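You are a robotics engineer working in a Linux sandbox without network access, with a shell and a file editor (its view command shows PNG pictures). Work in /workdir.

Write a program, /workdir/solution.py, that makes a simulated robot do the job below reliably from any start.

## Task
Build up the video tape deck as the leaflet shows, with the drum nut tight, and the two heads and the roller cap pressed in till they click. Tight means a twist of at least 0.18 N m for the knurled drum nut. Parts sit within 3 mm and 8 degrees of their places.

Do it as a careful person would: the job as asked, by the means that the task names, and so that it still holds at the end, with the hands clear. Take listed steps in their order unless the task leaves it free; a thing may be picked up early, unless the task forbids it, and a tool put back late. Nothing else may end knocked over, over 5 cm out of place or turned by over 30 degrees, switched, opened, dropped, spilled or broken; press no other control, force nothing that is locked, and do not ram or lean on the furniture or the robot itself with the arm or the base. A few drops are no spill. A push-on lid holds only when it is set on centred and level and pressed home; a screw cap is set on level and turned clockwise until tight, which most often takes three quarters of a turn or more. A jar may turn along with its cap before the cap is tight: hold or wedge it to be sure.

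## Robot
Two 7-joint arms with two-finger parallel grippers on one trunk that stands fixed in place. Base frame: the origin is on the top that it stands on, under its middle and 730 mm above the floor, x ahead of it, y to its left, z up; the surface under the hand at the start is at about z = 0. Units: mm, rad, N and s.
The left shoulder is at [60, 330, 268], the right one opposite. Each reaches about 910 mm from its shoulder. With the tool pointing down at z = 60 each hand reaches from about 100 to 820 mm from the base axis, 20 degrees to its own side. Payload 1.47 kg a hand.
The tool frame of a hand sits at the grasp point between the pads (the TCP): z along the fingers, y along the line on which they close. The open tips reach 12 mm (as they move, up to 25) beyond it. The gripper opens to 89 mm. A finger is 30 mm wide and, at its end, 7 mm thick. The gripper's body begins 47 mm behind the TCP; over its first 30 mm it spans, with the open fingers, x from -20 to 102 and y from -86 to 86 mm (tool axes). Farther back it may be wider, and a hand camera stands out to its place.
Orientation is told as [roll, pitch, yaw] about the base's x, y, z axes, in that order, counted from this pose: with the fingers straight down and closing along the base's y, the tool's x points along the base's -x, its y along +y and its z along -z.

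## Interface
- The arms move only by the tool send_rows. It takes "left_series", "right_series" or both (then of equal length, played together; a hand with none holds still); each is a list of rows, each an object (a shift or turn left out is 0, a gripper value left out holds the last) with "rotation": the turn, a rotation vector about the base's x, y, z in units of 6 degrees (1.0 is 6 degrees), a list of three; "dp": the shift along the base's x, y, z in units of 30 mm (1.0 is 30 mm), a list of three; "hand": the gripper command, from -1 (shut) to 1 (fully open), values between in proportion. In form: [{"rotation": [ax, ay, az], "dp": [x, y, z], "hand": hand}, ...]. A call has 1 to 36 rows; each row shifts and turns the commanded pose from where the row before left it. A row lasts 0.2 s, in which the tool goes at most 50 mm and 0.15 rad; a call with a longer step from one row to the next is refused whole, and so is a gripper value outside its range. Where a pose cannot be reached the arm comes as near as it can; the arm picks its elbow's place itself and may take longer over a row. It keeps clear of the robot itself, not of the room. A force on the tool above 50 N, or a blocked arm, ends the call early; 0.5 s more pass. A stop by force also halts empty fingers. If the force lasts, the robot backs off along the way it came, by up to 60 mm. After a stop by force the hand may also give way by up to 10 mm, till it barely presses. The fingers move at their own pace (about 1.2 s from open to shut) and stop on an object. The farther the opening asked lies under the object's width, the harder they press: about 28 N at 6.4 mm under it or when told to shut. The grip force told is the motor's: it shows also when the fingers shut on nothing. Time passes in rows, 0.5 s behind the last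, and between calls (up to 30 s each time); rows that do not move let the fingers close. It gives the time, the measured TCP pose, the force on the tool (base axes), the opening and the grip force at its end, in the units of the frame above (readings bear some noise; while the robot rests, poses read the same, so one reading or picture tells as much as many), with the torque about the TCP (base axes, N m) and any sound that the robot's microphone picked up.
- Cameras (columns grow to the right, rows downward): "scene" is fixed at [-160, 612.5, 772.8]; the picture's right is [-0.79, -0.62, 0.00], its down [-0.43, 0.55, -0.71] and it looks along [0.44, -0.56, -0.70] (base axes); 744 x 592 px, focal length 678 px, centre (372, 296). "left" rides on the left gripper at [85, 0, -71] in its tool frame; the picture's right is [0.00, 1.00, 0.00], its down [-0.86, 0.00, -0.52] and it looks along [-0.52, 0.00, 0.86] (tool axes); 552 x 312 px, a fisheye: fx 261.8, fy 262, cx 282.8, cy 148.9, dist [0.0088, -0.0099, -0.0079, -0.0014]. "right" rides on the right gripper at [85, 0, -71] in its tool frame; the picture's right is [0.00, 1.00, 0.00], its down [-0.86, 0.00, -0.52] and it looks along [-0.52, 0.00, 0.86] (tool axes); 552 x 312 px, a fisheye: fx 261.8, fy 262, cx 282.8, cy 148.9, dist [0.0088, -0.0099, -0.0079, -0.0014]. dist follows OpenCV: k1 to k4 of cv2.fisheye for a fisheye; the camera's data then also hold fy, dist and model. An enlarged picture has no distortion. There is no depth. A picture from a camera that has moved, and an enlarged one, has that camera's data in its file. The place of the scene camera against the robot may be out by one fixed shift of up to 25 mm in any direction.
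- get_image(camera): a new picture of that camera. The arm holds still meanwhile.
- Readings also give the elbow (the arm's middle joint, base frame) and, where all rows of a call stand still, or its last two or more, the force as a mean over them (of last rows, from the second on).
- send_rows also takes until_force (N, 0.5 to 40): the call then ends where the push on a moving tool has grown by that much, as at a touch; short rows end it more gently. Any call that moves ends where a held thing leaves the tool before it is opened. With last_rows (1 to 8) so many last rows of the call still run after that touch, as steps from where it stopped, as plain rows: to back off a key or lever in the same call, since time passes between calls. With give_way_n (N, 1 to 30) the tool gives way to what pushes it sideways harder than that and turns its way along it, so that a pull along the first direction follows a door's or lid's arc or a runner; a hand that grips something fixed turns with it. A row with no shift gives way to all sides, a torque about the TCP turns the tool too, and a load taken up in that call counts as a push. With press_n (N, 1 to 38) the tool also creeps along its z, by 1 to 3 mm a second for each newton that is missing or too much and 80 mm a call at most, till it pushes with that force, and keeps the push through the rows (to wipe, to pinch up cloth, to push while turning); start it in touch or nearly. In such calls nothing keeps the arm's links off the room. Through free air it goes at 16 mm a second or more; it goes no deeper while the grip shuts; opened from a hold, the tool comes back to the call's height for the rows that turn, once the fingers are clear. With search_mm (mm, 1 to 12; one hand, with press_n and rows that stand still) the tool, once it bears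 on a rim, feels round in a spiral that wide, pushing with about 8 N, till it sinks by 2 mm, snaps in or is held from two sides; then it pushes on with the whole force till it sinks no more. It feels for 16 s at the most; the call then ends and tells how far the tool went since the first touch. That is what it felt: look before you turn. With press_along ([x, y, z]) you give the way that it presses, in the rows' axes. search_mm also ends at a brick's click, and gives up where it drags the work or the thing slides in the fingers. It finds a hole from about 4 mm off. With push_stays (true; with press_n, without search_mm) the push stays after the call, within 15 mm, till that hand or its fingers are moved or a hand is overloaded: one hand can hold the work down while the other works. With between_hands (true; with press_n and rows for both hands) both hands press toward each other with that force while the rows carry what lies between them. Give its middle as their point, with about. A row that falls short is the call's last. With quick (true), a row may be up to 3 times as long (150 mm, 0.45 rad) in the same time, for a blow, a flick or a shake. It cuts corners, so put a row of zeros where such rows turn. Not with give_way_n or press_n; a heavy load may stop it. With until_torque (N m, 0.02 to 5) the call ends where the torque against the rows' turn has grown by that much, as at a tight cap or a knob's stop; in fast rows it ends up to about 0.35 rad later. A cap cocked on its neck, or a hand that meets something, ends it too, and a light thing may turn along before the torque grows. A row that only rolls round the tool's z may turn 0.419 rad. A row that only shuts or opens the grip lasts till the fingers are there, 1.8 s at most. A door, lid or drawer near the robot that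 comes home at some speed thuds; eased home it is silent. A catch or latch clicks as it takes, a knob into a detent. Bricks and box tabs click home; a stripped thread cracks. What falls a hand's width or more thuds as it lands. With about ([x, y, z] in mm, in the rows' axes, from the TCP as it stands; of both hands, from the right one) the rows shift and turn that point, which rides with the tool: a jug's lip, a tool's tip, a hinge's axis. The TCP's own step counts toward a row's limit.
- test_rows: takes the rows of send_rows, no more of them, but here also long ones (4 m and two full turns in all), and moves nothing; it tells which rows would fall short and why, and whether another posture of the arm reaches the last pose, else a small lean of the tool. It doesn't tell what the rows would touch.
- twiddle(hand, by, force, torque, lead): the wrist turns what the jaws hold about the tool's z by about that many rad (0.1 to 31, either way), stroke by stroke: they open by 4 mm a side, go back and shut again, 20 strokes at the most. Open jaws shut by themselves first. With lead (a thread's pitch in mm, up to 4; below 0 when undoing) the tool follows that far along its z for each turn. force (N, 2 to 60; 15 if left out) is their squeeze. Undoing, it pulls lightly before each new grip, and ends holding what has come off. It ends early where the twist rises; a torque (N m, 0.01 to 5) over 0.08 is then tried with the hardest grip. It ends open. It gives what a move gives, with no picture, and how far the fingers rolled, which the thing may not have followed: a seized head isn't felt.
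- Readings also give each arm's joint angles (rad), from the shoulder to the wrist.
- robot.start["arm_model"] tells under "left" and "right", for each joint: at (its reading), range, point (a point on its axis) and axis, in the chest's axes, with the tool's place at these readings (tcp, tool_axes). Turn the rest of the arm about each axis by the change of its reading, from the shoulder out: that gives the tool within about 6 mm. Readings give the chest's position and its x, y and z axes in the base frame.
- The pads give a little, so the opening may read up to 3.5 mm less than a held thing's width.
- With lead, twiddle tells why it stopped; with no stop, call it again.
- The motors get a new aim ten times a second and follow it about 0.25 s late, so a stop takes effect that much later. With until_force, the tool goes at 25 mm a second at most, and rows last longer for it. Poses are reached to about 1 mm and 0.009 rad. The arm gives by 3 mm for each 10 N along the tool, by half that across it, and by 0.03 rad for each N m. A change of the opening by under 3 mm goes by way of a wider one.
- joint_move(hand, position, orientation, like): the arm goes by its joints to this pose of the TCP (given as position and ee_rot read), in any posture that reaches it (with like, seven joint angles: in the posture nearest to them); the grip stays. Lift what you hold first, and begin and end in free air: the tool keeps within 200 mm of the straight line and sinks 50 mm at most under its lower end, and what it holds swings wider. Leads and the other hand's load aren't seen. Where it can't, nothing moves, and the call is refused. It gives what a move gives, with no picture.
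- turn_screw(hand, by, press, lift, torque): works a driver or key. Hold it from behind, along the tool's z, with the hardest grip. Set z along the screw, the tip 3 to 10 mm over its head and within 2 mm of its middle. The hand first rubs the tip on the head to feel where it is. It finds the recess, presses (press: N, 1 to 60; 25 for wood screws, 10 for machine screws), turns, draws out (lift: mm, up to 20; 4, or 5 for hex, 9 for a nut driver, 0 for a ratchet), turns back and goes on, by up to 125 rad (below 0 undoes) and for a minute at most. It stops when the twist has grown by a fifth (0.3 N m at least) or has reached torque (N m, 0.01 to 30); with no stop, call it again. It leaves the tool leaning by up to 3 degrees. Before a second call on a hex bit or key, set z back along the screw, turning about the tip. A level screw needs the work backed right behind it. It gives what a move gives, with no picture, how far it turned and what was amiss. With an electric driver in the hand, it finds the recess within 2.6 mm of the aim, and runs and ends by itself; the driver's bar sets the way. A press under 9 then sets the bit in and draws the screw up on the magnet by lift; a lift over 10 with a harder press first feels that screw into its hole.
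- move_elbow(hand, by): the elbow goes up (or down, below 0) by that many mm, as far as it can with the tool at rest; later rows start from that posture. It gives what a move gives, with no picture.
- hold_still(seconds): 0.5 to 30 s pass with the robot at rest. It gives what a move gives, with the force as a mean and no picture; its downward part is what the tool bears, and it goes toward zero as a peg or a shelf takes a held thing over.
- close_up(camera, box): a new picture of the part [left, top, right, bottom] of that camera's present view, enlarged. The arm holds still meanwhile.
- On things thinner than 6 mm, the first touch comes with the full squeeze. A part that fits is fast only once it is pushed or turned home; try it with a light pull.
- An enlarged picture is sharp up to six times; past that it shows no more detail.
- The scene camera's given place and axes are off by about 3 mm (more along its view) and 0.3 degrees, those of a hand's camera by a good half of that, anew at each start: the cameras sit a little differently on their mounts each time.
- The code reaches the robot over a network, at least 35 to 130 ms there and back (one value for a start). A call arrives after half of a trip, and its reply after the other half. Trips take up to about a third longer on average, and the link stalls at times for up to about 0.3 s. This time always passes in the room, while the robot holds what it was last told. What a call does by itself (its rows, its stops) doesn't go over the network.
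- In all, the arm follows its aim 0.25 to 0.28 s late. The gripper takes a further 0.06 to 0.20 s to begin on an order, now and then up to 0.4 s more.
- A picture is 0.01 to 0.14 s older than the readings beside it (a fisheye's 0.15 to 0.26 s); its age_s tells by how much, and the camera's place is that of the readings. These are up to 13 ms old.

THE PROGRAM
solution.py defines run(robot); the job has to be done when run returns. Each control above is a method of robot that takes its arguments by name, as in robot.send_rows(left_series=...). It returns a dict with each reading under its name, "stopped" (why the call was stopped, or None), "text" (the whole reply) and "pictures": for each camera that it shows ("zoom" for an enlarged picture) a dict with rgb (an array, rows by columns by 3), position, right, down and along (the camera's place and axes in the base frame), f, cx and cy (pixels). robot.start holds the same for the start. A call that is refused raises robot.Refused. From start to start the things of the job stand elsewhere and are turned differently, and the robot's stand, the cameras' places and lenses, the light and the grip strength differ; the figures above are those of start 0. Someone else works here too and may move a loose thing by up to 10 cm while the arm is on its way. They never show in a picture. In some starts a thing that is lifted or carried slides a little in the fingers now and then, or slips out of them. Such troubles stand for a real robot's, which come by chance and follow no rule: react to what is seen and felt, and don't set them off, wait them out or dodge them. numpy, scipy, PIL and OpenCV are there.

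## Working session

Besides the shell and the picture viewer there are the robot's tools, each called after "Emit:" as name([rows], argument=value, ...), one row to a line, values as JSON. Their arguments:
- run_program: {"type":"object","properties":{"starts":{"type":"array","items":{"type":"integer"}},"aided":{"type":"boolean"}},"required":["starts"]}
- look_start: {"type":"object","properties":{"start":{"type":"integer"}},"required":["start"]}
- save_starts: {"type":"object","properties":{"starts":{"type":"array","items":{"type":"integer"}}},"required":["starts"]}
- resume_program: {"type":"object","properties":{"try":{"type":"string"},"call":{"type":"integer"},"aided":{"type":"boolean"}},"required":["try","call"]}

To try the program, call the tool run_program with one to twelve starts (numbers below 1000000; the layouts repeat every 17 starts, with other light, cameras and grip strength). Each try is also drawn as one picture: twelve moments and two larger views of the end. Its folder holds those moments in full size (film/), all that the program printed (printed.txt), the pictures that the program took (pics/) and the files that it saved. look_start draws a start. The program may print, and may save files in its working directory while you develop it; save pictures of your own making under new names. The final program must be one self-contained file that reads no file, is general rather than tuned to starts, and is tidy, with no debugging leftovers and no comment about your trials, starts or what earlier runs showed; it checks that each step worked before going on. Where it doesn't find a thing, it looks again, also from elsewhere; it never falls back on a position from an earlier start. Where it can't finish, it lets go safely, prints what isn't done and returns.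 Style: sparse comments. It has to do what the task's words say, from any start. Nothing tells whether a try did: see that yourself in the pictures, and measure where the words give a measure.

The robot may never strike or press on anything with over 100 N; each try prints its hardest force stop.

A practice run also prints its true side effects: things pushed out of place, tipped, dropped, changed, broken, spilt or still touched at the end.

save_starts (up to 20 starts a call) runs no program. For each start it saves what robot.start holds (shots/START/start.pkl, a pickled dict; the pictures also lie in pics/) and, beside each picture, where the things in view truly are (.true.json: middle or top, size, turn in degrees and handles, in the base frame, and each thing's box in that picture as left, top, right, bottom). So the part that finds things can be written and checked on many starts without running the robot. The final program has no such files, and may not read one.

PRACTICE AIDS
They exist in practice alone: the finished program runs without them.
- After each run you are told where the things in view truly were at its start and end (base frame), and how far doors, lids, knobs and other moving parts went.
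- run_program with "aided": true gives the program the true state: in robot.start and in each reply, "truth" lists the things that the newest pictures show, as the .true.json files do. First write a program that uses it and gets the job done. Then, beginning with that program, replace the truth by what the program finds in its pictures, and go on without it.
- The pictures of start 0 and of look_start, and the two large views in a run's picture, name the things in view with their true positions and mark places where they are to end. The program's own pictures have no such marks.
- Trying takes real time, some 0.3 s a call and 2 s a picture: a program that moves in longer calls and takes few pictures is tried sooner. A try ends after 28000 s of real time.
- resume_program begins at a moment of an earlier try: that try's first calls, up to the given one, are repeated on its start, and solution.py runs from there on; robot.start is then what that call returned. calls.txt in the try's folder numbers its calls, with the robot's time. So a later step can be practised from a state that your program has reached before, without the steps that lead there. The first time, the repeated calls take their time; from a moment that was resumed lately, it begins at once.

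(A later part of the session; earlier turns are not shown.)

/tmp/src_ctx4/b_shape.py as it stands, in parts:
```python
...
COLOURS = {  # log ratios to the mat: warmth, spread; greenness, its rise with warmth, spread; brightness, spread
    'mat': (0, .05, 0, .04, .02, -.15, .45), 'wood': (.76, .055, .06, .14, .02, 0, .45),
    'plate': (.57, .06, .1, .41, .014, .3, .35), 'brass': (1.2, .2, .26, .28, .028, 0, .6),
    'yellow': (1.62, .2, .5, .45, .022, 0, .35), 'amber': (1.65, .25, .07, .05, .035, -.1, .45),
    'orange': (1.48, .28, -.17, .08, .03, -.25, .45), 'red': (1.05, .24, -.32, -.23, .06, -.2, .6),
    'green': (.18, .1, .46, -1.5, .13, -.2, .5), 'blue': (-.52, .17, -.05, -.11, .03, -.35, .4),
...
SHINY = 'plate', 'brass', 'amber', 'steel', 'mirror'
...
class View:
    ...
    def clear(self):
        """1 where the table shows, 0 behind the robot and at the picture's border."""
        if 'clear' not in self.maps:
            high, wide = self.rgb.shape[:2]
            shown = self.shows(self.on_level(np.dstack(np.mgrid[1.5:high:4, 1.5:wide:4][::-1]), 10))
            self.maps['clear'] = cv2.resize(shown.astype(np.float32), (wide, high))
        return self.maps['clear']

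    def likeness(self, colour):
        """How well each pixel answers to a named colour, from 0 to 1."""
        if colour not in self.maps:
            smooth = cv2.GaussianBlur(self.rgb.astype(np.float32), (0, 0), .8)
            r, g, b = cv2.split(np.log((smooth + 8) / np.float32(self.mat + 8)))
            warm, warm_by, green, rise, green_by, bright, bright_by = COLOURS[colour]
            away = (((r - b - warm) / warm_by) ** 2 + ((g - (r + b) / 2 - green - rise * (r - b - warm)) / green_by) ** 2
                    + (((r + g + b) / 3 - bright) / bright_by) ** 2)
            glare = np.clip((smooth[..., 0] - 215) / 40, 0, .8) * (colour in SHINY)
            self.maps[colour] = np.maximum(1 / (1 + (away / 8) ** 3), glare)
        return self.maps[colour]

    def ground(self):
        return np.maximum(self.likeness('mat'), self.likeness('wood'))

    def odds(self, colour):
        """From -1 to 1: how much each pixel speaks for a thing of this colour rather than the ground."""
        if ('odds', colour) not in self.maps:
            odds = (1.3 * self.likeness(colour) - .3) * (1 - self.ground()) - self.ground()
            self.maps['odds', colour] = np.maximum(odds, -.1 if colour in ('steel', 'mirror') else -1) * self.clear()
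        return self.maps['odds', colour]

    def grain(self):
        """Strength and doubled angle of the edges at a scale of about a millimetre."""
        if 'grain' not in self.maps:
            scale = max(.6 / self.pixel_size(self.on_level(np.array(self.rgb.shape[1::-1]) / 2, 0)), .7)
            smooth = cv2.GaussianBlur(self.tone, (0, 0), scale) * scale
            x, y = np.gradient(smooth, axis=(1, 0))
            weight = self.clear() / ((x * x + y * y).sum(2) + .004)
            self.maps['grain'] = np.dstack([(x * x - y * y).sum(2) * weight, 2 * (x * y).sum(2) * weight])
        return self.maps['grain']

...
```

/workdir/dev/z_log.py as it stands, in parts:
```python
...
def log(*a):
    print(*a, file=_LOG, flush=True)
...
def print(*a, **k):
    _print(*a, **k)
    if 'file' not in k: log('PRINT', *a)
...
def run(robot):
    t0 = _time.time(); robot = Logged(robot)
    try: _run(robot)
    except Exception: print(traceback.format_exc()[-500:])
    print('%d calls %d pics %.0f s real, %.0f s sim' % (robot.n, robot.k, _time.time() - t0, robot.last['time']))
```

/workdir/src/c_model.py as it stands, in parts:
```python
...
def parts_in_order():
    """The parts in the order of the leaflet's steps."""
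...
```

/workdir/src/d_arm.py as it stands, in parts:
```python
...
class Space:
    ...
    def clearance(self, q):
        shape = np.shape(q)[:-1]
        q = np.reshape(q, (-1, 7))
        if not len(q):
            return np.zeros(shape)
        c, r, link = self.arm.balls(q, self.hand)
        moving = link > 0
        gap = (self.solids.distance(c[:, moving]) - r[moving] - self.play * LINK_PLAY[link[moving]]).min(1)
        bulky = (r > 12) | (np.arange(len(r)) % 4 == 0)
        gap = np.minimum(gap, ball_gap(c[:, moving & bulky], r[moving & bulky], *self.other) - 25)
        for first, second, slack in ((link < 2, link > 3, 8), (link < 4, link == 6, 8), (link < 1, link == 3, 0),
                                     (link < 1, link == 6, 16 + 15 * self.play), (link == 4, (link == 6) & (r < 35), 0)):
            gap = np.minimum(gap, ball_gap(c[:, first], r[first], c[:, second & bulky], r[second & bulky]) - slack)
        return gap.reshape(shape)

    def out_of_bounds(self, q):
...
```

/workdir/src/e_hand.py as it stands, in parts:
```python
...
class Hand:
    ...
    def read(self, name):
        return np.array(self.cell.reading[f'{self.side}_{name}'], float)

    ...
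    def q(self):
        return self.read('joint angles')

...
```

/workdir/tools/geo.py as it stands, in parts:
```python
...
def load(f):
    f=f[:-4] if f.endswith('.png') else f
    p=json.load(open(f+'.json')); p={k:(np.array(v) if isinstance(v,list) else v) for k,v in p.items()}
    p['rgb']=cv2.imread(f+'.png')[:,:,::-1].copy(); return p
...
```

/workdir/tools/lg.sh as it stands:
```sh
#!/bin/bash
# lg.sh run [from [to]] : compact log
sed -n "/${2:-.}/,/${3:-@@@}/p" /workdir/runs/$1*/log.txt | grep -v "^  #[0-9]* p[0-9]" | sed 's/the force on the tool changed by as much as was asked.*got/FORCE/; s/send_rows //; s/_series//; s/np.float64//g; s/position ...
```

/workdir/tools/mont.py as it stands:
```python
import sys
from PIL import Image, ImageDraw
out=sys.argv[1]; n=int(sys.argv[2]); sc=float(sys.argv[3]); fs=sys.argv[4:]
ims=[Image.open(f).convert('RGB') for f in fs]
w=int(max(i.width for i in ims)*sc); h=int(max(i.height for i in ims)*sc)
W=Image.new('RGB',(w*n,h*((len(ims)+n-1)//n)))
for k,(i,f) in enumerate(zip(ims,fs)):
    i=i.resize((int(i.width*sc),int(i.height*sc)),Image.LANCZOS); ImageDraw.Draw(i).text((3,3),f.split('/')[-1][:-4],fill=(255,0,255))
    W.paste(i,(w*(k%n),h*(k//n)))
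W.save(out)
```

Emit:
run_program(starts=[52,54,64,66,68,72,74,76], aided=true)

```text
start 52: the program ran to its end; ended at 1863 s after 791 calls; force stops 0; side effects: none; picture: runs/018_start52/film.png
truly, at the start (base frame, mm): video tape deck middle [371.0, -72.0, 42.0], turned 88.0 degrees; large white gear middle [45.0, -456.0, 10.0], turned 1.0 degrees; small blue gear middle [590.0, -336.0, 10.0], turned -159.0 degrees; grey reel table middle [100.0, -122.0, 13.0], turned -53.0 degrees; black reel table middle [424.0, -303.0, 22.0], turned 120.0 degrees; orange clutch wheel middle [321.0, -420.0, 19.0], turned -46.0 degrees; dull lower drum middle [463.0, 325.0, 18.0], turned -130.0 degrees; green-topped head drum middle [320.0, 133.0, 14.0], turned -134.0 degrees; white guide roller middle [329.0, 226.0, 22.0], turned 107.0 degrees; white guide roller middle [170.0, 82.0, 13.0], turned -47.0 degrees; rubber pinch roller middle [330.0, -488.0, 11.0], turned -40.0 degrees; knurled drum nut middle [168.0, 355.0, 12.0], turned -126.0 degrees; red erase head middle [213.0, 16.0, 15.0], turned 159.0 degrees; silver sound head middle [218.0, 278.0, 24.0], turned -36.0 degrees; yellow roller cap middle [214.0, -341.0, 15.0], turned -10.0 degrees; drum and head board middle [329.0, 256.0, 5.0], turned -86.0 degrees
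truly, at the end (base frame, mm): video tape deck middle [371.0, -72.0, 42.0], turned 88.0 degrees; large white gear middle [372.0, 20.0, 47.0], turned 163.0 degrees; small blue gear middle [418.0, 19.0, 47.0], turned -41.0 degrees; grey reel table middle [427.0, -145.0, 50.0], turned -100.0 degrees; black reel table middle [430.0, -55.0, 50.0], turned 175.0 degrees; orange clutch wheel middle [429.0, -100.0, 47.0], turned 28.0 degrees; dull lower drum middle [323.0, -93.0, 49.0], turned 154.0 degrees; green-topped head drum middle [323.0, -92.0, 66.0], turned -168.0 degrees; white guide roller middle [358.0, -42.0, 52.0], turned 61.0 degrees; white guide roller middle [348.0, -145.0, 52.0], turned 53.0 degrees; rubber pinch roller middle [306.0, 34.0, 50.0], turned 18.0 degrees; knurled drum nut middle [323.0, -92.0, 81.0], turned 95.0 degrees; red erase head middle [307.0, -178.0, 50.0], turned 88.0 degrees; silver sound head middle [299.0, -20.0, 49.0], turned 88.0 degrees; yellow roller cap middle [306.0, 34.0, 68.0], turned -75.0 degrees; parts carton middle [293.0, 513.0, 343.0], turned 170.0 degrees
small gear: it is no longer where it was
the deck is built
789 calls 117 pics 1890 s real, 1863 s sim

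start 54: the program ran to its end; ended at 1809 s after 782 calls; force stops 0; side effects: none; picture: runs/018_start54/film.png
truly, at the start (base frame, mm): video tape deck middle [379.0, -32.0, 42.0], turned 162.0 degrees; large white gear middle [649.0, -318.0, 10.0], turned 51.0 degrees; small blue gear middle [481.0, -270.0, 19.0], turned -107.0 degrees; grey reel table middle [554.0, -281.0, 13.0], turned 88.0 degrees; black reel table middle [234.0, -363.0, 22.0], turned 109.0 degrees; orange clutch wheel middle [442.0, -426.0, 17.0], turned -13.0 degrees; dull lower drum middle [567.0, 268.0, 9.0], turned 5.0 degrees; green-topped head drum middle [594.0, 363.0, 8.0], turned 123.0 degrees; white guide roller middle [357.0, 155.0, 13.0], turned -140.0 degrees; white guide roller middle [185.0, 267.0, 13.0], turned 30.0 degrees; rubber pinch roller middle [299.0, -424.0, 20.0], turned -98.0 degrees; knurled drum nut middle [268.0, 210.0, 16.0], turned 128.0 degrees; red erase head middle [415.0, 333.0, 24.0], turned -38.0 degrees; silver sound head middle [235.0, 323.0, 24.0], turned -112.0 degrees; yellow roller cap middle [387.0, -282.0, 15.0], turned 165.0 degrees; drum and head board middle [370.0, 305.0, 5.0], turned -90.0 degrees
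truly, at the end (base frame, mm): video tape deck middle [379.0, -33.0, 42.0], turned 162.0 degrees; large white gear middle [291.0, -6.0, 47.0], turned 79.0 degrees; small blue gear middle [305.0, 37.0, 47.0], turned -25.0 degrees; grey reel table middle [466.0, 1.0, 50.0], turned 112.0 degrees; black reel table middle [380.0, 28.0, 50.0], turned -74.0 degrees; orange clutch wheel middle [423.0, 14.0, 47.0], turned 20.0 degrees; dull lower drum middle [386.0, -85.0, 49.0], turned -58.0 degrees; green-topped head drum middle [386.0, -85.0, 66.0], turned 76.0 degrees; white guide roller middle [347.0, -37.0, 52.0], turned 156.0 degrees; white guide roller middle [444.0, -76.0, 52.0], turned -104.0 degrees; rubber pinch roller middle [260.0, -66.0, 50.0], turned -18.0 degrees; knurled drum nut middle [386.0, -85.0, 81.0], turned 31.0 degrees; red erase head middle [464.0, -124.0, 49.0], turned 162.0 degrees; silver sound head middle [309.0, -88.0, 49.0], turned 163.0 degrees; yellow roller cap middle [260.0, -66.0, 68.0], turned -138.0 degrees; parts carton middle [343.0, 563.0, 343.0], turned 170.0 degrees
drum nut: it is no longer where it was
pinch roller: it is not seen on its seat
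the deck is built
781 calls 119 pics 1835 s real, 1808 s sim

start 64: the program ran to its end; ended at 1918 s after 874 calls; force stops 0; side effects: none; picture: runs/018_start64/film.png
truly, at the start (base frame, mm): video tape deck middle [297.0, 22.0, 42.0], turned -162.0 degrees; large white gear middle [443.0, -419.0, 19.0], turned -70.0 degrees; small blue gear middle [297.0, -301.0, 19.0], turned 93.0 degrees; grey reel table middle [569.0, -281.0, 13.0], turned 75.0 degrees; black reel table middle [396.0, -285.0, 22.0], turned 142.0 degrees; orange clutch wheel middle [239.0, -303.0, 19.0], turned 15.0 degrees; dull lower drum middle [269.0, 349.0, 18.0], turned 30.0 degrees; green-topped head drum middle [250.0, 263.0, 17.0], turned 94.0 degrees; white guide roller middle [525.0, 9.0, 13.0], turned -23.0 degrees; white guide roller middle [251.0, 173.0, 7.0], turned 179.0 degrees; rubber pinch roller middle [515.0, -100.0, 11.0], turned 132.0 degrees; knurled drum nut middle [627.0, 341.0, 7.0], turned 100.0 degrees; red erase head middle [94.0, 183.0, 15.0], turned -159.0 degrees; silver sound head middle [605.0, 280.0, 15.0], turned 6.0 degrees; yellow roller cap middle [298.0, -423.0, 15.0], turned -16.0 degrees; parts carton middle [343.0, 563.0, 343.0], turned 170.0 degrees
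truly, at the end (base frame, mm): video tape deck middle [297.0, 22.0, 42.0], turned -162.0 degrees; large white gear middle [211.0, -9.0, 47.0], turned -28.0 degrees; small blue gear middle [196.0, 35.0, 47.0], turned 51.0 degrees; grey reel table middle [347.0, 100.0, 50.0], turned 124.0 degrees; black reel table middle [262.0, 71.0, 50.0], turned -139.0 degrees; orange clutch wheel middle [305.0, 85.0, 47.0], turned 77.0 degrees; dull lower drum middle [333.0, -17.0, 49.0], turned -27.0 degrees; green-topped head drum middle [333.0, -17.0, 66.0], turned 8.0 degrees; white guide roller middle [273.0, -1.0, 52.0], turned -38.0 degrees; white guide roller middle [374.0, 24.0, 52.0], turned 41.0 degrees; rubber pinch roller middle [220.0, -76.0, 50.0], turned 167.0 degrees; knurled drum nut middle [333.0, -17.0, 81.0], turned 25.0 degrees; red erase head middle [419.0, -3.0, 49.0], turned 18.0 degrees; silver sound head middle [273.0, -64.0, 49.0], turned -162.0 degrees; yellow roller cap middle [220.0, -76.0, 68.0], turned 93.0 degrees; parts carton middle [343.0, 563.0, 343.0], turned 170.0 degrees
sound head: it does not go on
the deck is built
871 calls 120 pics 1974 s real, 1918 s sim

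start 66: the program ran to its end; ended at 1758 s after 780 calls; force stops 0; side effects: none; picture: runs/018_start66/film.png
truly, at the start (base frame, mm): video tape deck middle [205.0, 12.0, 42.0], turned 107.0 degrees; large white gear middle [461.0, -197.0, 19.0], turned 100.0 degrees; small blue gear middle [241.0, -348.0, 19.0], turned 50.0 degrees; grey reel table middle [310.0, -224.0, 22.0], turned -100.0 degrees; black reel table middle [320.0, -403.0, 22.0], turned -153.0 degrees; orange clutch wheel middle [227.0, -186.0, 17.0], turned -44.0 degrees; dull lower drum middle [273.0, 232.0, 18.0], turned -117.0 degrees; green-topped head drum middle [504.0, 260.0, 17.0], turned 136.0 degrees; white guide roller middle [148.0, 256.0, 13.0], turned -177.0 degrees; white guide roller middle [481.0, 445.0, 13.0], turned -30.0 degrees; rubber pinch roller middle [472.0, -258.0, 20.0], turned 52.0 degrees; knurled drum nut middle [270.0, 444.0, 7.0], turned -49.0 degrees; red erase head middle [508.0, 64.0, 15.0], turned -27.0 degrees; silver sound head middle [409.0, 48.0, 15.0], turned -20.0 degrees; yellow roller cap middle [223.0, -295.0, 15.0], turned 101.0 degrees; thick copper wire spool middle [463.0, 566.0, 345.0], turned 86.0 degrees
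truly, at the end (base frame, mm): video tape deck middle [205.0, 12.0, 42.0], turned 107.0 degrees; large white gear middle [177.0, 100.0, 47.0], turned -172.0 degrees; small blue gear middle [221.0, 113.0, 47.0], turned 21.0 degrees; grey reel table middle [281.0, -40.0, 50.0], turned -22.0 degrees; black reel table middle [255.0, 46.0, 50.0], turned -45.0 degrees; orange clutch wheel middle [268.0, 3.0, 47.0], turned -48.0 degrees; dull lower drum middle [165.0, -23.0, 49.0], turned -72.0 degrees; green-topped head drum middle [165.0, -23.0, 66.0], turned 17.0 degrees; white guide roller middle [183.0, 37.0, 52.0], turned -122.0 degrees; white guide roller middle [205.0, -66.0, 52.0], turned 17.0 degrees; rubber pinch roller middle [110.0, 92.0, 50.0], turned -107.0 degrees; knurled drum nut middle [165.0, -23.0, 81.0], turned 169.0 degrees; red erase head middle [176.0, -109.0, 49.0], turned 106.0 degrees; silver sound head middle [119.0, 39.0, 49.0], turned -74.0 degrees; yellow roller cap middle [110.0, 92.0, 68.0], turned 117.0 degrees; thick copper wire spool middle [463.0, 566.0, 345.0], turned 86.0 degrees
the deck is built
769 calls 108 pics 1840 s real, 1758 s sim

start 68: the program ran to its end; ended at 1925 s after 845 calls; force stops 0; side effects: none; picture: runs/018_start68/film.png
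truly, at the start (base frame, mm): video tape deck middle [363.0, -11.0, 42.0], turned -82.0 degrees; large white gear middle [451.0, -213.0, 19.0], turned -77.0 degrees; small blue gear middle [269.0, -212.0, 19.0], turned -103.0 degrees; grey reel table middle [214.0, -391.0, 21.0], turned -143.0 degrees; black reel table middle [471.0, -305.0, 22.0], turned 95.0 degrees; orange clutch wheel middle [401.0, -291.0, 19.0], turned 106.0 degrees; dull lower drum middle [177.0, 367.0, 9.0], turned -174.0 degrees; green-topped head drum middle [476.0, 206.0, 17.0], turned -17.0 degrees; white guide roller middle [596.0, 241.0, 13.0], turned 17.0 degrees; white guide roller middle [195.0, 61.0, 13.0], turned 94.0 degrees; rubber pinch roller middle [261.0, -297.0, 20.0], turned 78.0 degrees; knurled drum nut middle [171.0, 277.0, 7.0], turned 60.0 degrees; red erase head middle [236.0, 441.0, 15.0], turned 173.0 degrees; silver sound head middle [412.0, 168.0, 9.0], turned -146.0 degrees; yellow roller cap middle [467.0, -454.0, 6.0], turned -89.0 degrees; tape deck leaflet middle [661.0, -8.0, 133.0], turned -89.0 degrees
truly, at the end (base frame, mm): video tape deck middle [363.0, -11.0, 42.0], turned -82.0 degrees; large white gear middle [378.0, -102.0, 47.0], turned -68.0 degrees; small blue gear middle [333.0, -108.0, 47.0], turned -93.0 degrees; grey reel table middle [296.0, 52.0, 50.0], turned 60.0 degrees; black reel table middle [308.0, -37.0, 50.0], turned 178.0 degrees; orange clutch wheel middle [302.0, 7.0, 47.0], turned 158.0 degrees; dull lower drum middle [408.0, 17.0, 49.0], turned -17.0 degrees; green-topped head drum middle [408.0, 17.0, 66.0], turned -39.0 degrees; white guide roller middle [375.0, 65.0, 52.0], turned 88.0 degrees; white guide roller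 middle [381.0, -39.0, 52.0], turned 146.0 degrees; rubber pinch roller middle [445.0, -104.0, 50.0], turned 146.0 degrees; knurled drum nut middle [408.0, 17.0, 81.0], turned -70.0 degrees; red erase head middle [409.0, 104.0, 49.0], turned 98.0 degrees; silver sound head middle [443.0, -50.0, 50.0], turned 98.0 degrees; yellow roller cap middle [445.0, -105.0, 68.0], turned -49.0 degrees; parts carton middle [343.0, 563.0, 343.0], turned 170.0 degrees
head drum: the hand does not get to its place
the deck is built
842 calls 117 pics 1920 s real, 1925 s sim

start 72: the program ran to its end; ended at 1645 s after 683 calls; force stops 0; side effects: none; picture: runs/018_start72/film.png
truly, at the start (base frame, mm): video tape deck middle [394.0, 14.0, 42.0], turned -82.0 degrees; large white gear middle [416.0, -223.0, 19.0], turned 139.0 degrees; small blue gear middle [211.0, -337.0, 19.0], turned 71.0 degrees; grey reel table middle [488.0, -424.0, 20.0], turned -149.0 degrees; black reel table middle [367.0, -311.0, 22.0], turned -109.0 degrees; orange clutch wheel middle [321.0, -177.0, 17.0], turned 57.0 degrees; dull lower drum middle [249.0, 235.0, 18.0], turned -164.0 degrees; green-topped head drum middle [421.0, 435.0, 13.0], turned 40.0 degrees; white guide roller middle [332.0, 296.0, 22.0], turned -170.0 degrees; white guide roller middle [318.0, 381.0, 22.0], turned 12.0 degrees; rubber pinch roller middle [180.0, 2.0, 11.0], turned 157.0 degrees; knurled drum nut middle [580.0, 267.0, 7.0], turned -179.0 degrees; red erase head middle [240.0, 342.0, 24.0], turned 38.0 degrees; silver sound head middle [274.0, 436.0, 15.0], turned -155.0 degrees; yellow roller cap middle [244.0, -204.0, 15.0], turned 112.0 degrees; tape deck leaflet middle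 [650.0, -11.0, 133.0], turned -89.0 degrees
truly, at the end (base frame, mm): video tape deck middle [394.0, 14.0, 42.0], turned -82.0 degrees; large white gear middle [409.0, -77.0, 47.0], turned 166.0 degrees; small blue gear middle [363.0, -83.0, 47.0], turned 166.0 degrees; grey reel table middle [326.0, 77.0, 50.0], turned -105.0 degrees; black reel table middle [339.0, -12.0, 50.0], turned -41.0 degrees; orange clutch wheel middle [333.0, 33.0, 47.0], turned 91.0 degrees; dull lower drum middle [439.0, 43.0, 49.0], turned 159.0 degrees; green-topped head drum middle [438.0, 43.0, 66.0], turned -28.0 degrees; white guide roller middle [412.0, -14.0, 52.0], turned 124.0 degrees; white guide roller middle [405.0, 91.0, 52.0], turned -74.0 degrees; rubber pinch roller middle [476.0, -79.0, 50.0], turned -161.0 degrees; knurled drum nut middle [438.0, 43.0, 81.0], turned 139.0 degrees; red erase head middle [440.0, 130.0, 49.0], turned 98.0 degrees; silver sound head middle [474.0, -25.0, 49.0], turned 98.0 degrees; yellow roller cap middle [476.0, -79.0, 68.0], turned 164.0 degrees; thick copper wire spool middle [463.0, 566.0, 345.0], turned 87.0 degrees
the deck is built
680 calls 103 pics 1707 s real, 1644 s sim

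start 74: the program did not end by itself; ended at 297 s after 136 calls; force stops 0; side effects: none; picture: runs/018_start74/film.png
truly, at the start (base frame, mm): video tape deck middle [403.0, 4.0, 42.0], turned -91.0 degrees; large white gear middle [456.0, -241.0, 19.0], turned -53.0 degrees; small blue gear middle [253.0, -213.0, 17.0], turned 143.0 degrees; grey reel table middle [186.0, -150.0, 13.0], turned -84.0 degrees; black reel table middle [242.0, -413.0, 22.0], turned 53.0 degrees; orange clutch wheel middle [176.0, 17.0, 10.0], turned -105.0 degrees; dull lower drum middle [426.0, 225.0, 18.0], turned 154.0 degrees; green-topped head drum middle [317.0, 324.0, 17.0], turned -149.0 degrees; white guide roller middle [487.0, 217.0, 22.0], turned 90.0 degrees; white guide roller middle [185.0, 161.0, 13.0], turned -36.0 degrees; rubber pinch roller middle [269.0, -309.0, 20.0], turned -67.0 degrees; knurled drum nut middle [183.0, 215.0, 7.0], turned 158.0 degrees; red erase head middle [202.0, 313.0, 7.0], turned -113.0 degrees; silver sound head middle [259.0, 152.0, 15.0], turned -151.0 degrees; yellow roller cap middle [471.0, -407.0, 15.0], turned 69.0 degrees; thick copper wire spool middle [463.0, 566.0, 345.0], turned 86.0 degrees
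truly, at the end (base frame, mm): video tape deck middle [403.0, 4.0, 42.0], turned -91.0 degrees; large white gear middle [456.0, -241.0, 19.0], turned -53.0 degrees; small blue gear middle [253.0, -213.0, 17.0], turned 143.0 degrees; grey reel table middle [186.0, -150.0, 13.0], turned -84.0 degrees; black reel table middle [242.0, -413.0, 22.0], turned 53.0 degrees; orange clutch wheel middle [176.0, 17.0, 10.0], turned -105.0 degrees; dull lower drum middle [426.0, 225.0, 18.0], turned 154.0 degrees; green-topped head drum middle [317.0, 324.0, 17.0], turned -149.0 degrees; white guide roller middle [487.0, 217.0, 22.0], turned 90.0 degrees; white guide roller middle [185.0, 161.0, 13.0], turned -36.0 degrees; rubber pinch roller middle [269.0, -309.0, 20.0], turned -67.0 degrees; knurled drum nut middle [183.0, 215.0, 7.0], turned 158.0 degrees; red erase head middle [270.0, 260.0, 16.0], turned -94.0 degrees; silver sound head middle [476.0, -48.0, 49.0], turned -91.0 degrees; yellow roller cap middle [471.0, -407.0, 15.0], turned 69.0 degrees; drum and head board middle [384.0, 322.0, 5.0], turned -88.0 degrees

start 76: the program ran to its end; ended at 1615 s after 702 calls; force stops 0; side effects: none; picture: runs/018_start76/film.png
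truly, at the start (base frame, mm): video tape deck middle [296.0, -12.0, 42.0], turned -10.0 degrees; large white gear middle [569.0, -475.0, 10.0], turned -117.0 degrees; small blue gear middle [464.0, -306.0, 19.0], turned 124.0 degrees; grey reel table middle [357.0, -483.0, 18.0], turned -145.0 degrees; black reel table middle [358.0, -341.0, 22.0], turned -37.0 degrees; orange clutch wheel middle [320.0, -231.0, 15.0], turned -105.0 degrees; dull lower drum middle [358.0, 316.0, 18.0], turned 3.0 degrees; green-topped head drum middle [522.0, 245.0, 17.0], turned 105.0 degrees; white guide roller middle [333.0, 245.0, 22.0], turned 112.0 degrees; white guide roller middle [544.0, 379.0, 13.0], turned -4.0 degrees; rubber pinch roller middle [463.0, -183.0, 11.0], turned 13.0 degrees; knurled drum nut middle [215.0, 283.0, 7.0], turned -88.0 degrees; red erase head middle [252.0, 151.0, 24.0], turned -11.0 degrees; silver sound head middle [361.0, 395.0, 15.0], turned 43.0 degrees; yellow roller cap middle [170.0, -449.0, 6.0], turned -22.0 degrees; parts carton middle [343.0, 513.0, 343.0], turned 170.0 degrees
truly, at the end (base frame, mm): video tape deck middle [296.0, -12.0, 42.0], turned -10.0 degrees; large white gear middle [387.0, -25.0, 47.0], turned -48.0 degrees; small blue gear middle [379.0, -71.0, 47.0], turned 159.0 degrees; grey reel table middle [215.0, -57.0, 50.0], turned -78.0 degrees; black reel table middle [304.0, -72.0, 50.0], turned 12.0 degrees; orange clutch wheel middle [260.0, -64.0, 47.0], turned -87.0 degrees; dull lower drum middle [282.0, 39.0, 49.0], turned -37.0 degrees; green-topped head drum middle [282.0, 39.0, 66.0], turned 95.0 degrees; white guide roller middle [226.0, 22.0, 52.0], turned -17.0 degrees; white guide roller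 middle [328.0, -3.0, 52.0], turned 1.0 degrees; rubber pinch roller middle [410.0, 38.0, 50.0], turned 169.0 degrees; knurled drum nut middle [282.0, 39.0, 81.0], turned 162.0 degrees; red erase head middle [200.0, 67.0, 49.0], turned -10.0 degrees; silver sound head middle [357.0, 53.0, 49.0], turned 170.0 degrees; yellow roller cap middle [410.0, 38.0, 68.0], turned 133.0 degrees; parts carton middle [343.0, 513.0, 343.0], turned 170.0 degrees
the deck is built
702 calls 103 pics 1693 s real, 1614 s sim
```

```bash
cd /workdir; ls runs/018_start74 | grep -v "^p[0-9]"; cat runs/018_start74/printed.txt | tail -5; tail -5 runs/018_start74/calls.txt; W=300 tools/lg.sh 018_start74 | tail -22; echo ------; tail -3 runs/016_start64/calls.txt; tail -6 runs/016_start64/log.txt | cut -c1-250; ls -la --time-style=full-iso runs/018_start74/*.txt runs/018_start74/p0[0-9][0-9].json | tail -8
```

```text
calls.txt
film
film.png
jm.txt
log.txt
pics
printed.txt
solution.py
132 292.8 s joint_move
133 294.9 s joint_move
134 296.0 s joint_move
135 297.1 s hold_still
136 297.2 s close_up
 #114 255s left=2 -> [201.0 314.8 30.9] F[-0.3 1.1 -0.5] M[-0.01 -0.01 0.01] w34.8 g28 
 #115 260s left=24 until_force=12 -> [201.8 313.5 147.4] F[0.4 -0.1 -1.3] M[-0.03 0.01 0.0] w34.8 g28 
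>> set_down erase head
 #116 263s joint_move hand=left -> [231.4 287.0 212.9] F[-0.6 0.3 -0.2] M[0.03 -0.04 0.01] w34.8 g28 
 #117 264s joint_move hand=left -> [268.2 259.0 146.9] F[0.7 -0.3 -0.4] M[0.01 0.01 -0.02] w34.8 g28 
 held [-0.1 -0.9 1.9] [[-0.8 -0.1 2.0]] [0.79 0.68 0.68 0.68]
 #120 270s left=21 until_force=4 -> [268.7 258.7 43.9] F[0.2 -0.2 -0.8] M[0.03 -0.01 0.0] w34.8 g28 
 #121 272s left=5 press_n=2 press_along=[0 0 -1] -> [268.9 259.1 41.7] F[-0.7 0.4 0.0] M[-0.01 -0.01 0.03] w34.8 g28 
 #122 273s left=1 -> [268.7 259.2 40.8] F[1.6 -0.4 0.2] M[-0.01 0.02 -0.05] w34.8 g28 
 #123 274s left=2 -> [268.7 259.3 41.3] F[0.2 0.1 0.2] M[0.03 0.03 0.01] w48.4 g0 
 #124 276s left=5 until_force=5 -> [280.0 260.8 63.6] F[1.2 0.4 -0.2] M[-0.01 0.02 0.0] w48.4 g0 
 #125 280s left=14 until_force=12 -> [279.8 261.0 130.5] F[0.2 -0.8 0.4] M[0.01 0.01 0.0] w48.4 g0 
>> inspect erase head
 #126 282s joint_move hand=left -> [293.6 276.4 204.0] F[0.6 -0.6 0.3] M[0.02 0.03 -0.01] w48.4 g0 
 #127 285s joint_move hand=left -> [313.3 294.6 146.7] F[-0.9 0.9 -0.2] M[0.01 0.0 0.01] w48.4 g0 
 pin 1 1 [270.58 259.84 16. ] lean 90 share 0.92 edges 0.89
 #130 289s joint_move hand=left -> [546.4 128.2 523.3] F[-0.1 -0.3 0.5] M[0.06 0.04 0.0] w48.4 g0 
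 #131 291s joint_move hand=left -> [592.9 -246.6 416.5] F[-0.1 -0.3 0.7] M[0.0 -0.01 0.01] w48.4 g0 
 #132 293s joint_move hand=left -> [674.3 8.3 442.9] F[1.2 -1.1 0.1] M[0.01 0.05 0.02] w48.4 g0 
 #133 295s joint_move hand=left -> [366.8 152.1 297.7] F[0.8 -0.4 0.0] M[0.01 0.03 0.02] w48.4 g0 
 #134 296s joint_move hand=left -> [354.3 114.5 137.2] F[0.5 1.0 -0.7] M[0.01 0.04 -0.03] w48.4 g0 
 pin 2 1 [270.49 259.87 16.03] lean 90 share 0.77 edges 0.75
------
112 201.0 s joint_move
113 202.0 s hold_still
114 202.1 s close_up
  #111 p022 left
   pin 1 1 [ 93.45 183.05  15.  ] lean 180 share 0.84 edges 0.80
  #112 201s joint_move hand=left position=[251.25, 125.61, 136.9] -> [252.0, 125.6, 137.1] F[0.3, 0.7, -0.4] M[0.01, 0.02, 0.0] w40.0 g0 
  #114 p023 left
   pin 2 1 [ 93.44 183.19  14.99] lean 0 share 0.68 edges 0.72
   plan left seat ('10.2', 'pitch -15', array([-0.  , -6.47, 42.03]), np.float64(14.0)) 4s
-rw-r--r-- 1 agent agent  3224 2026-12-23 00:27:53.532390246 +0000 runs/018_start74/p021.json
-rw-r--r-- 1 agent agent  3198 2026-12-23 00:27:57.683271610 +0000 runs/018_start74/p022.json
-rw-r--r-- 1 agent agent  3223 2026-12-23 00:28:02.956640602 +0000 runs/018_start74/p023.json
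-rw-r--r-- 1 agent agent  3198 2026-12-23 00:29:01.483654447 +0000 runs/018_start74/p024.json
-rw-r--r-- 1 agent agent  3231 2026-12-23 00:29:09.940995800 +0000 runs/018_start74/p025.json
-rw-r--r-- 1 agent agent  3219 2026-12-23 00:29:21.228986017 +0000 runs/018_start74/p026.json
-rw-r--r-- 1 agent agent  3215 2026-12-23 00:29:28.911433803 +0000 runs/018_start74/p027.json
-rw-r--r-- 1 agent agent     0 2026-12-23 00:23:57.361691259 +0000 runs/018_start74/printed.txt
```

```bash
cd /workdir && python3 - <<'EOF'
def sub(f,a,b):
    s=open(f).read(); assert s.count(a)==1,(f,a,s.count(a)); open(f,'w').write(s.replace(a,b))
s=open('src/b_shape.py').read()
a,b=s.index('    def likeness('),s.index('    def grain(')
s=s[:a]+'''    def likeness(self, colour):
        """How well each pixel answers to a named colour, from 0 to 1."""
        smooth = cv2.GaussianBlur(self.rgb.astype(np.float32), (0, 0), .8)
        r, g, b = cv2.split(np.log((smooth + 8) / np.float32(self.mat + 8)))
        warm, warm_by, green, rise, green_by, bright, bright_by = COLOURS[colour]
        away = (((r - b - warm) / warm_by) ** 2 + ((g - (r + b) / 2 - green - rise * (r - b - warm)) / green_by) ** 2
                + (((r + g + b) / 3 - bright) / bright_by) ** 2) / 8
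        glare = np.clip((smooth[..., 0] - 215) / 40, 0, .8) * (colour in SHINY)
        return np.maximum(1 / (1 + away * away * away), glare)

    def ground(self):
        if 'ground' not in self.maps:
            self.maps['ground'] = np.maximum(self.likeness('mat'), self.likeness('wood'))
        return self.maps['ground']

    def odds(self, colour):
        """From -1 to 1: how much each pixel speaks for a thing of this colour rather than the ground."""
        if colour not in self.maps:
            for old in [name for name in self.maps if name in COLOURS][:-2]:
                del self.maps[old]
            odds = (1.3 * self.likeness(colour) - .3) * (1 - self.ground()) - self.ground()
            self.maps[colour] = np.maximum(odds, -.1 if colour in ('steel', 'mirror') else -1) * self.clear()
        return self.maps[colour]

'''+s[b:]
open('src/b_shape.py','w').write(s)
sub('src/d_arm.py','''        if not len(q):
            return np.zeros(shape)
        c, r, link''','''        return np.concatenate([[]] + [self.gaps(q[first:first + 100]) for first in range(0, len(q), 100)]).reshape(shape)

    def gaps(self, q):
        c, r, link''')
sub('src/d_arm.py','''        return gap.reshape(shape)
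''','''        return gap
''')
EOF
python3 /tmp/t_mem.py; python3 - <<'EOF'
exec(open('/workdir/tools/lib.py').read())
print([(p.name,len(set(p.shape.colours)&set(COLOURS))) for p in parts_in_order()])
EOF
sed -i "s/    print('%d calls %d pics %.0f s real, %.0f s sim' % (robot.n, robot.k, _time.time() - t0, robot.last\['time'\]))/    import resource; print('%d calls %d pics %.0f s real, %.0f s sim, %.0f cpu, %d MB' % (robot.n, robot.k, _time.time() - t0, robot.last['time'], _time.process_time(), resource.getrusage(0).ru_maxrss >> 10))/" dev/z_log.py; tail -2 dev/z_log.py
W=260 tools/lg.sh 018_start64 'take sound head' 'confirm' | grep -v "left=1 \|joint_move" | head -90
```

```text
start (98, 98)
draw in (107, 115) 15
1 stand (107, 115) 3
1 move (105, 115) 12
2 seat (106, 115) 14
2 stand (106, 116) 15
7 seat (106, 116) 15
7 stand (108, 117) 17
[('sound head', 1), ('erase head', 1), ('lower drum', 2), ('head drum', 2), ('drum nut', 1), ('pinch roller', 2), ('roller cap', 1), ('guide roller', 2), ('guide roller', 2), ('small gear', 1), ('large gear', 1), ('clutch wheel', 2), ('black reel', 2), ('grey reel', 2)]
    except Exception: print(traceback.format_exc()[-500:])
    import resource; print('%d calls %d pics %.0f s real, %.0f s sim, %.0f cpu, %d MB' % (robot.n, robot.k, _time.time() - t0, robot.last['time'], _time.process_time(), resource.getrusage(0).ru_maxrss >> 10))
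>> take sound head
 #69 149s left=2 -> [476.7 172.1 137.3] F[-0.2 -0.6 -0.6] M[-0.02 0.01 0.0] w40.3 g0 
 #73 160s left=14 until_force=5 -> [603.5 292.8 65.0] F[0.3 0.5 -0.6] M[-0.02 0.0 0.02] w40.5 g0 
 #77 164s left=5 until_force=5 -> [603.0 285.9 42.3] F[0.5 0.2 0.4] M[0.0 0.01 -0.01] w40.5 g0 
 #78 165s left=2 -> [603.0 285.9 42.5] F[0.3 0.7 0.5] M[0.0 -0.03 0.01] w25.9 g28 
 #79 170s left=23 until_force=12 -> [604.0 285.1 152.4] F[0.1 0.1 -0.6] M[-0.02 0.01 -0.02] w25.9 g28 
>> place sound head
 held [0.0 0.4 0.6] [[1.1 -0.7 1.0]] [0.64 0.56 0.48 0.56]
 deck [-0.26 0.18 0.0 0.0 0.0 -0.11] 0.58 635 [-0.29 0.19 0.0 0.0 0.0 -0.14] 0.58
 #86 181s left=13 until_force=5 -> [275.1 -70.9 92.4] F[-0.2 -0.1 -1.0] M[-0.03 0.0 0.03] w25.9 g28 
 held [0.0 0.1 0.4] [[3.6 -3.1 1.6]] [0.59 0.64 0.61 0.61]
 deck [-0.62 -0.06 0.0 0.0 0.0 -0.14] 0.57 368 [-0.73 -0.02 0.0 0.0 0.0 -0.24] 0.57
 #93 188s left=11 press_n=3 press_along=[0 0 -1] -> [274.9 -68.1 84.8] F[-0.4 -0.4 2.1] M[0.02 0.09 0.02] w25.9 g28 
 in (0 0) height 10.1 of 9.5 [ 0.1 -0.79]
 held [-0.0 0.0 -0.0] [[2.9 -2.6 0.9]] [0.61 0.54 0.51 0.54]
 deck [-0.05 0.58 0.0 0.0 0.0 -0.04] 0.56 381 [-0.09 0.62 0.0 0.0 0.0 -0.08] 0.56
 #102 197s left=11 press_n=3 press_along=[0 0 -1] -> [274.8 -68.5 84.9] F[-0.7 0.4 3.0] M[0.02 0.03 0.02] w25.9 g28 
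 in (0 0) height 10.2 of 9.5 [-0.16 -0.66]
 held [0.0 0.1 0.2] [[2.0 -1.8 0.5]] [0.58 0.58 0.47 0.57]
 deck [0.21 -0.15 0.0 0.0 0.0 -0.02] 0.57 379 [0.21 -0.15 0.0 0.0 0.0 -0.03] 0.57
 #108 204s left=11 press_n=3 press_along=[0 0 -1] -> [274.1 -65.2 84.8] F[-0.1 0.4 2.6] M[0.04 0.04 0.01] w25.9 g28 
 in (0.8 0) height 11.3 of 9.5 [0.07 0.58]
 held [-0.0 -0.0 -0.1] [[-0.7 0.5 -0.4]] [0.6 0.56 0.58 0.56]
 deck [-0.0 0.15 0.0 0.0 0.0 -0.02] 0.55 397 [-0.03 0.16 0.0 0.0 0.0 -0.05] 0.55
 #115 211s left=11 press_n=3 press_along=[0 0 -1] -> [274.3 -66.7 85.0] F[-0.4 0.6 2.9] M[0.04 0.08 0.0] w25.9 g28 
 in (-0.8 0) height 11.5 of 9.5 [ 0.26 -0.83]
 held [-0.0 0.0 0.0] [[-1.5 1.5 -0.3]] [0.54 0.55 0.51 0.5 ]
 deck [-0.11 -0.22 0.0 0.0 0.0 -0.02] 0.56 396 [-0.13 -0.21 0.0 0.0 0.0 -0.04] 0.56
 #124 220s left=11 press_n=3 press_along=[0 0 -1] -> [273.7 -68.0 84.7] F[-0.6 -0.6 2.3] M[0.04 0.04 0.01] w25.9 g28 
 in (0 0.7) height 10.3 of 9.5 [-0.85 -0.78]
 held [-0.0 0.0 0.0] [[0.3 -0.4 -0.1]] [0.69 0.57 0.53 0.57]
 deck [-0.1 -0.1 0.0 0.0 0.0 -0.02] 0.56 384 [-0.12 -0.1 0.0 0.0 0.0 -0.03] 0.56
 #138 233s left=11 press_n=3 press_along=[0 0 -1] -> [275.1 -67.1 84.7] F[-0.2 -0.2 3.0] M[0.02 0.02 -0.06] w25.9 g28 
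 in (0 -0.7) height 10.2 of 9.5 [0.5 0.03]
 held [0.0 0.2 0.3] [[-2.5 2.3 -0.6]] [0.66 0.6 0.59 0.58]
 deck [0.0 0.1 0.0 0.0 0.0 0.05] 0.55 389 [0.02 0.1 0.0 0.0 0.0 0.06] 0.55
 #152 246s left=11 press_n=3 press_along=[0 0 -1] -> [274.9 -66.2 84.8] F[-0.7 0.8 2.5] M[0.05 0.05 0.0] w25.9 g28 
 in (1.6 0) height 10.2 of 9.5 [0.12 1.29]
 held [-0.0 -0.1 -0.1] [[5.8 -5.3 1.6]] [0.56 0.49 0.49 0.51]
 deck [0.12 0.24 0.0 0.0 0.0 -0.02] 0.57 386 [0.09 0.26 0.0 0.0 0.0 -0.05] 0.57
 #158 253s left=11 press_n=3 press_along=[0 0 -1] -> [274.9 -70.3 84.5] F[1.6 -2.8 0.1] M[-0.13 -0.02 -0.01] w25.9 g28 
 in (-1.6 0) height 9.9 of 9.5 [ 0.23 -2.64]
PRINT sound head: it does not go on
>> back_off
 #161 259s left=13 until_force=12 -> [274.5 -68.9 151.1] F[1.1 0.3 0.1] M[0.02 0.01 0.04] w25.9 g28 
>> place sound head
 held [-0.0 -0.0 0.2] [[-1.8 1.1 -1.3]] [0.5 0.52 0.43 0.54]
 deck [0.59 -0.51 0.0 0.0 0.0 0.06] 0.56 659 [0.66 -0.56 0.0 0.0 0.0 0.11] 0.57
 #165 265s left=13 until_force=5 -> [273.3 -67.6 90.0] F[-0.5 0.5 0.0] M[-0.02 0.02 0.04] w25.9 g28 
 held [-0.0 0.5 0.8] [[4.2 -2.9 2.9]] [0.72 0.62 0.61 0.63]
 deck [-0.84 0.39 0.0 0.0 0.0 -0.02] 0.58 379 [-0.98 0.47 0.0 0.0 0.0 -0.12] 0.58
 #173 273s left=11 press_n=3 press_along=[0 0 -1] -> [274.9 -69.8 82.8] F[-0.6 0.4 1.7] M[0.01 0.02 0.03] w25.9 g28 
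 in (0 0) height 7.2 of 9.5 [-0.58 -0.56]
 #174 275s left=6 press_n=6 press_along=[0 0 -1] -> [274.8 -69.7 81.2] F[-1.4 0.1 6.0] M[0.01 0.04 0.0] w25.9 g28 
 push 6 height 5.6 False
 #175 276s left=6 press_n=10 press_along=[0 0 -1] -> [274.8 -69.7 79.9] F[-0.9 -0.2 8.4] M[0.04 0.05 0.0] w25.9 g28 
 push 10 height 4.3 False
 #176 278s left=6 press_n=14 press_along=[0 0 -1] -> [274.9 -69.8 76.1] F[-1.5 1.3 14.7] M[0.18 0.09 -0.01] w25.9 g28 heard: snap
 push 14 height 0.5 True
 #177 280s left=2 -> [274.9 -69.7 76.2] F[0.0 0.1 -0.1] M[-0.01 0.0 0.02] w40.0 g0 
 #178 283s left=12 until_force=12 -> [275.1 -69.7 125.9] F[0.7 0.4 0.8] M[0.01 0.01 0.02] w40.0 g0 
>> confirm sound head
```

```bash
cd /workdir && grep "plan\|pin" runs/018_start64/log.txt | head -4; python3 - <<'EOF'
import json,glob,numpy as np
np.set_printoptions(precision=1,suppress=True,linewidth=200)
for f in sorted(glob.glob('runs/018_start64/p0[1-3]*.json')):
    d=json.load(open(f))
    if 'sound' not in str(d['note']): continue
    T=np.array(d['left'] if d['cam']=='left' else d['right_'])
    t=[t for t in d['truth'] if 'sound' in t['name']]; k=[t for t in d['truth'] if t['name']=='video tape deck']
    if t: print(f[-9:-5],d['call'],d['note'],t[0]['centre'],{a:b for a,b in t[0].items() if a not in('name','centre','box','size')},'in tool',T[:3,:3].T@(np.array(t[0]['centre'])-T[:3,3]),'yaw',np.degrees(np.arctan2(T[1,1],T[0,1])).round(1),'tilt',np.degrees(np.arccos(-T[2,2])).round(1),k and k[0]['centre'])
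EOF
python3 tools/mont.py out/m.png 3 0.8 runs/018_start64/p0{19,20,21,22,24,28}.png
```

```text
   pin 1 1 [605.11 280.07  15.  ] lean 0 share 0.95 edges 0.89
   pin 2 1 [605.14 280.13  15.01] lean 0 share 0.64 edges 0.63
   plan left seat ('3.9', 'pitch -15', array([-0.  , -6.35, 41.6 ]), np.float64(26.0)) 2s
   pin 1 1 [ 93.66 183.36  15.  ] lean 180 share 0.84 edges 0.80
p016 63 inspect sound head [605.0, 280.0, 15.0] {'yaw': 6.0, 'tilt': 0, 'foot_top_z': [0.0, 30.0]} in tool [ -5.7  -0.5 140.3] yaw -129.9 tilt 25.1 [297.0, 22.0, 42.0]
p017 68 inspect sound head [605.0, 280.0, 15.0] {'yaw': 6.0, 'tilt': 0, 'foot_top_z': [0.0, 30.0]} in tool [-34.1  -0.4 204.8] yaw -50.0 tilt 63.3 [297.0, 22.0, 42.0]
p018 75 take sound head [605.0, 280.0, 15.0] {'yaw': 6.0, 'tilt': 0, 'foot_top_z': [0.0, 30.0]} in tool [ 0.7 -0.3 51.8] yaw 7.8 tilt 15.1 [297.0, 22.0, 42.0]
p019 85 place sound head [273.0, -64.0, 126.0] {'yaw': -161.0, 'tilt': 0, 'foot_top_z': [111.0, 141.0]} in tool [ 1.5  0.1 28. ] yaw -161.2 tilt 15.1 [297.0, 22.0, 42.0]
p020 88 place sound head [273.0, -65.0, 65.0] {'yaw': -162.0, 'tilt': 0, 'foot_top_z': [50.0, 80.0]} in tool [ 1.3  0.3 28.2] yaw -161.8 tilt 15.1 [297.0, 22.0, 42.0]
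p021 97 place sound head [273.0, -61.0, 62.0] {'yaw': -162.0, 'tilt': 2, 'foot_top_z': [47.0, 77.0]} in tool [ 1.5 -0.1 27.6] yaw -161.8 tilt 17.2 [297.0, 22.0, 42.0]
p022 106 place sound head [273.0, -62.0, 62.0] {'yaw': -162.0, 'tilt': 2, 'foot_top_z': [47.0, 77.0]} in tool [ 1.9 -0.1 27.8] yaw -161.8 tilt 17.2 [297.0, 22.0, 42.0]
p023 112 place sound head [273.0, -59.0, 61.0] {'yaw': -162.0, 'tilt': 2, 'foot_top_z': [45.0, 76.0]} in tool [ 1.8 -0.4 27.7] yaw -161.8 tilt 17.5 [297.0, 22.0, 42.0]
p024 119 place sound head [273.0, -59.0, 61.0] {'yaw': -162.0, 'tilt': 2, 'foot_top_z': [45.0, 76.0]} in tool [ 1.4 -0.4 27.8] yaw -161.8 tilt 17.5 [297.0, 22.0, 42.0]
p025 128 place sound head [272.0, -60.0, 62.0] {'yaw': -162.0, 'tilt': 2, 'foot_top_z': [46.0, 77.0]} in tool [ 1.1  0.1 28. ] yaw -161.8 tilt 17.2 [297.0, 22.0, 42.0]
p026 142 place sound head [273.0, -60.0, 63.0] {'yaw': -162.0, 'tilt': 2, 'foot_top_z': [47.0, 78.0]} in tool [ 1.4 -0.5 27.5] yaw -161.8 tilt 17.2 [297.0, 22.0, 42.0]
p027 156 place sound head [273.0, -61.0, 61.0] {'yaw': -162.0, 'tilt': 2, 'foot_top_z': [46.0, 77.0]} in tool [ 1.5 -0.2 28.3] yaw -161.8 tilt 17.5 [297.0, 22.0, 42.0]
p028 164 place sound head [272.0, -61.0, 124.0] {'yaw': -162.0, 'tilt': 1, 'foot_top_z': [109.0, 140.0]} in tool [ 1.8  0.1 28.2] yaw -161.8 tilt 17.5 [297.0, 22.0, 42.0]
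p029 167 place sound head [271.0, -62.0, 63.0] {'yaw': -162.0, 'tilt': 1, 'foot_top_z': [48.0, 78.0]} in tool [ 1.7  0.4 27.8] yaw -161.8 tilt 15.9 [297.0, 22.0, 42.0]
p030 180 confirm sound head [273.0, -64.0, 49.0] {'yaw': -162.0, 'tilt': 1, 'foot_top_z': [34.0, 64.0]} in tool [16.3  0.2 75.1] yaw -161.8 tilt 16.7 [297.0, 22.0, 42.0]
```

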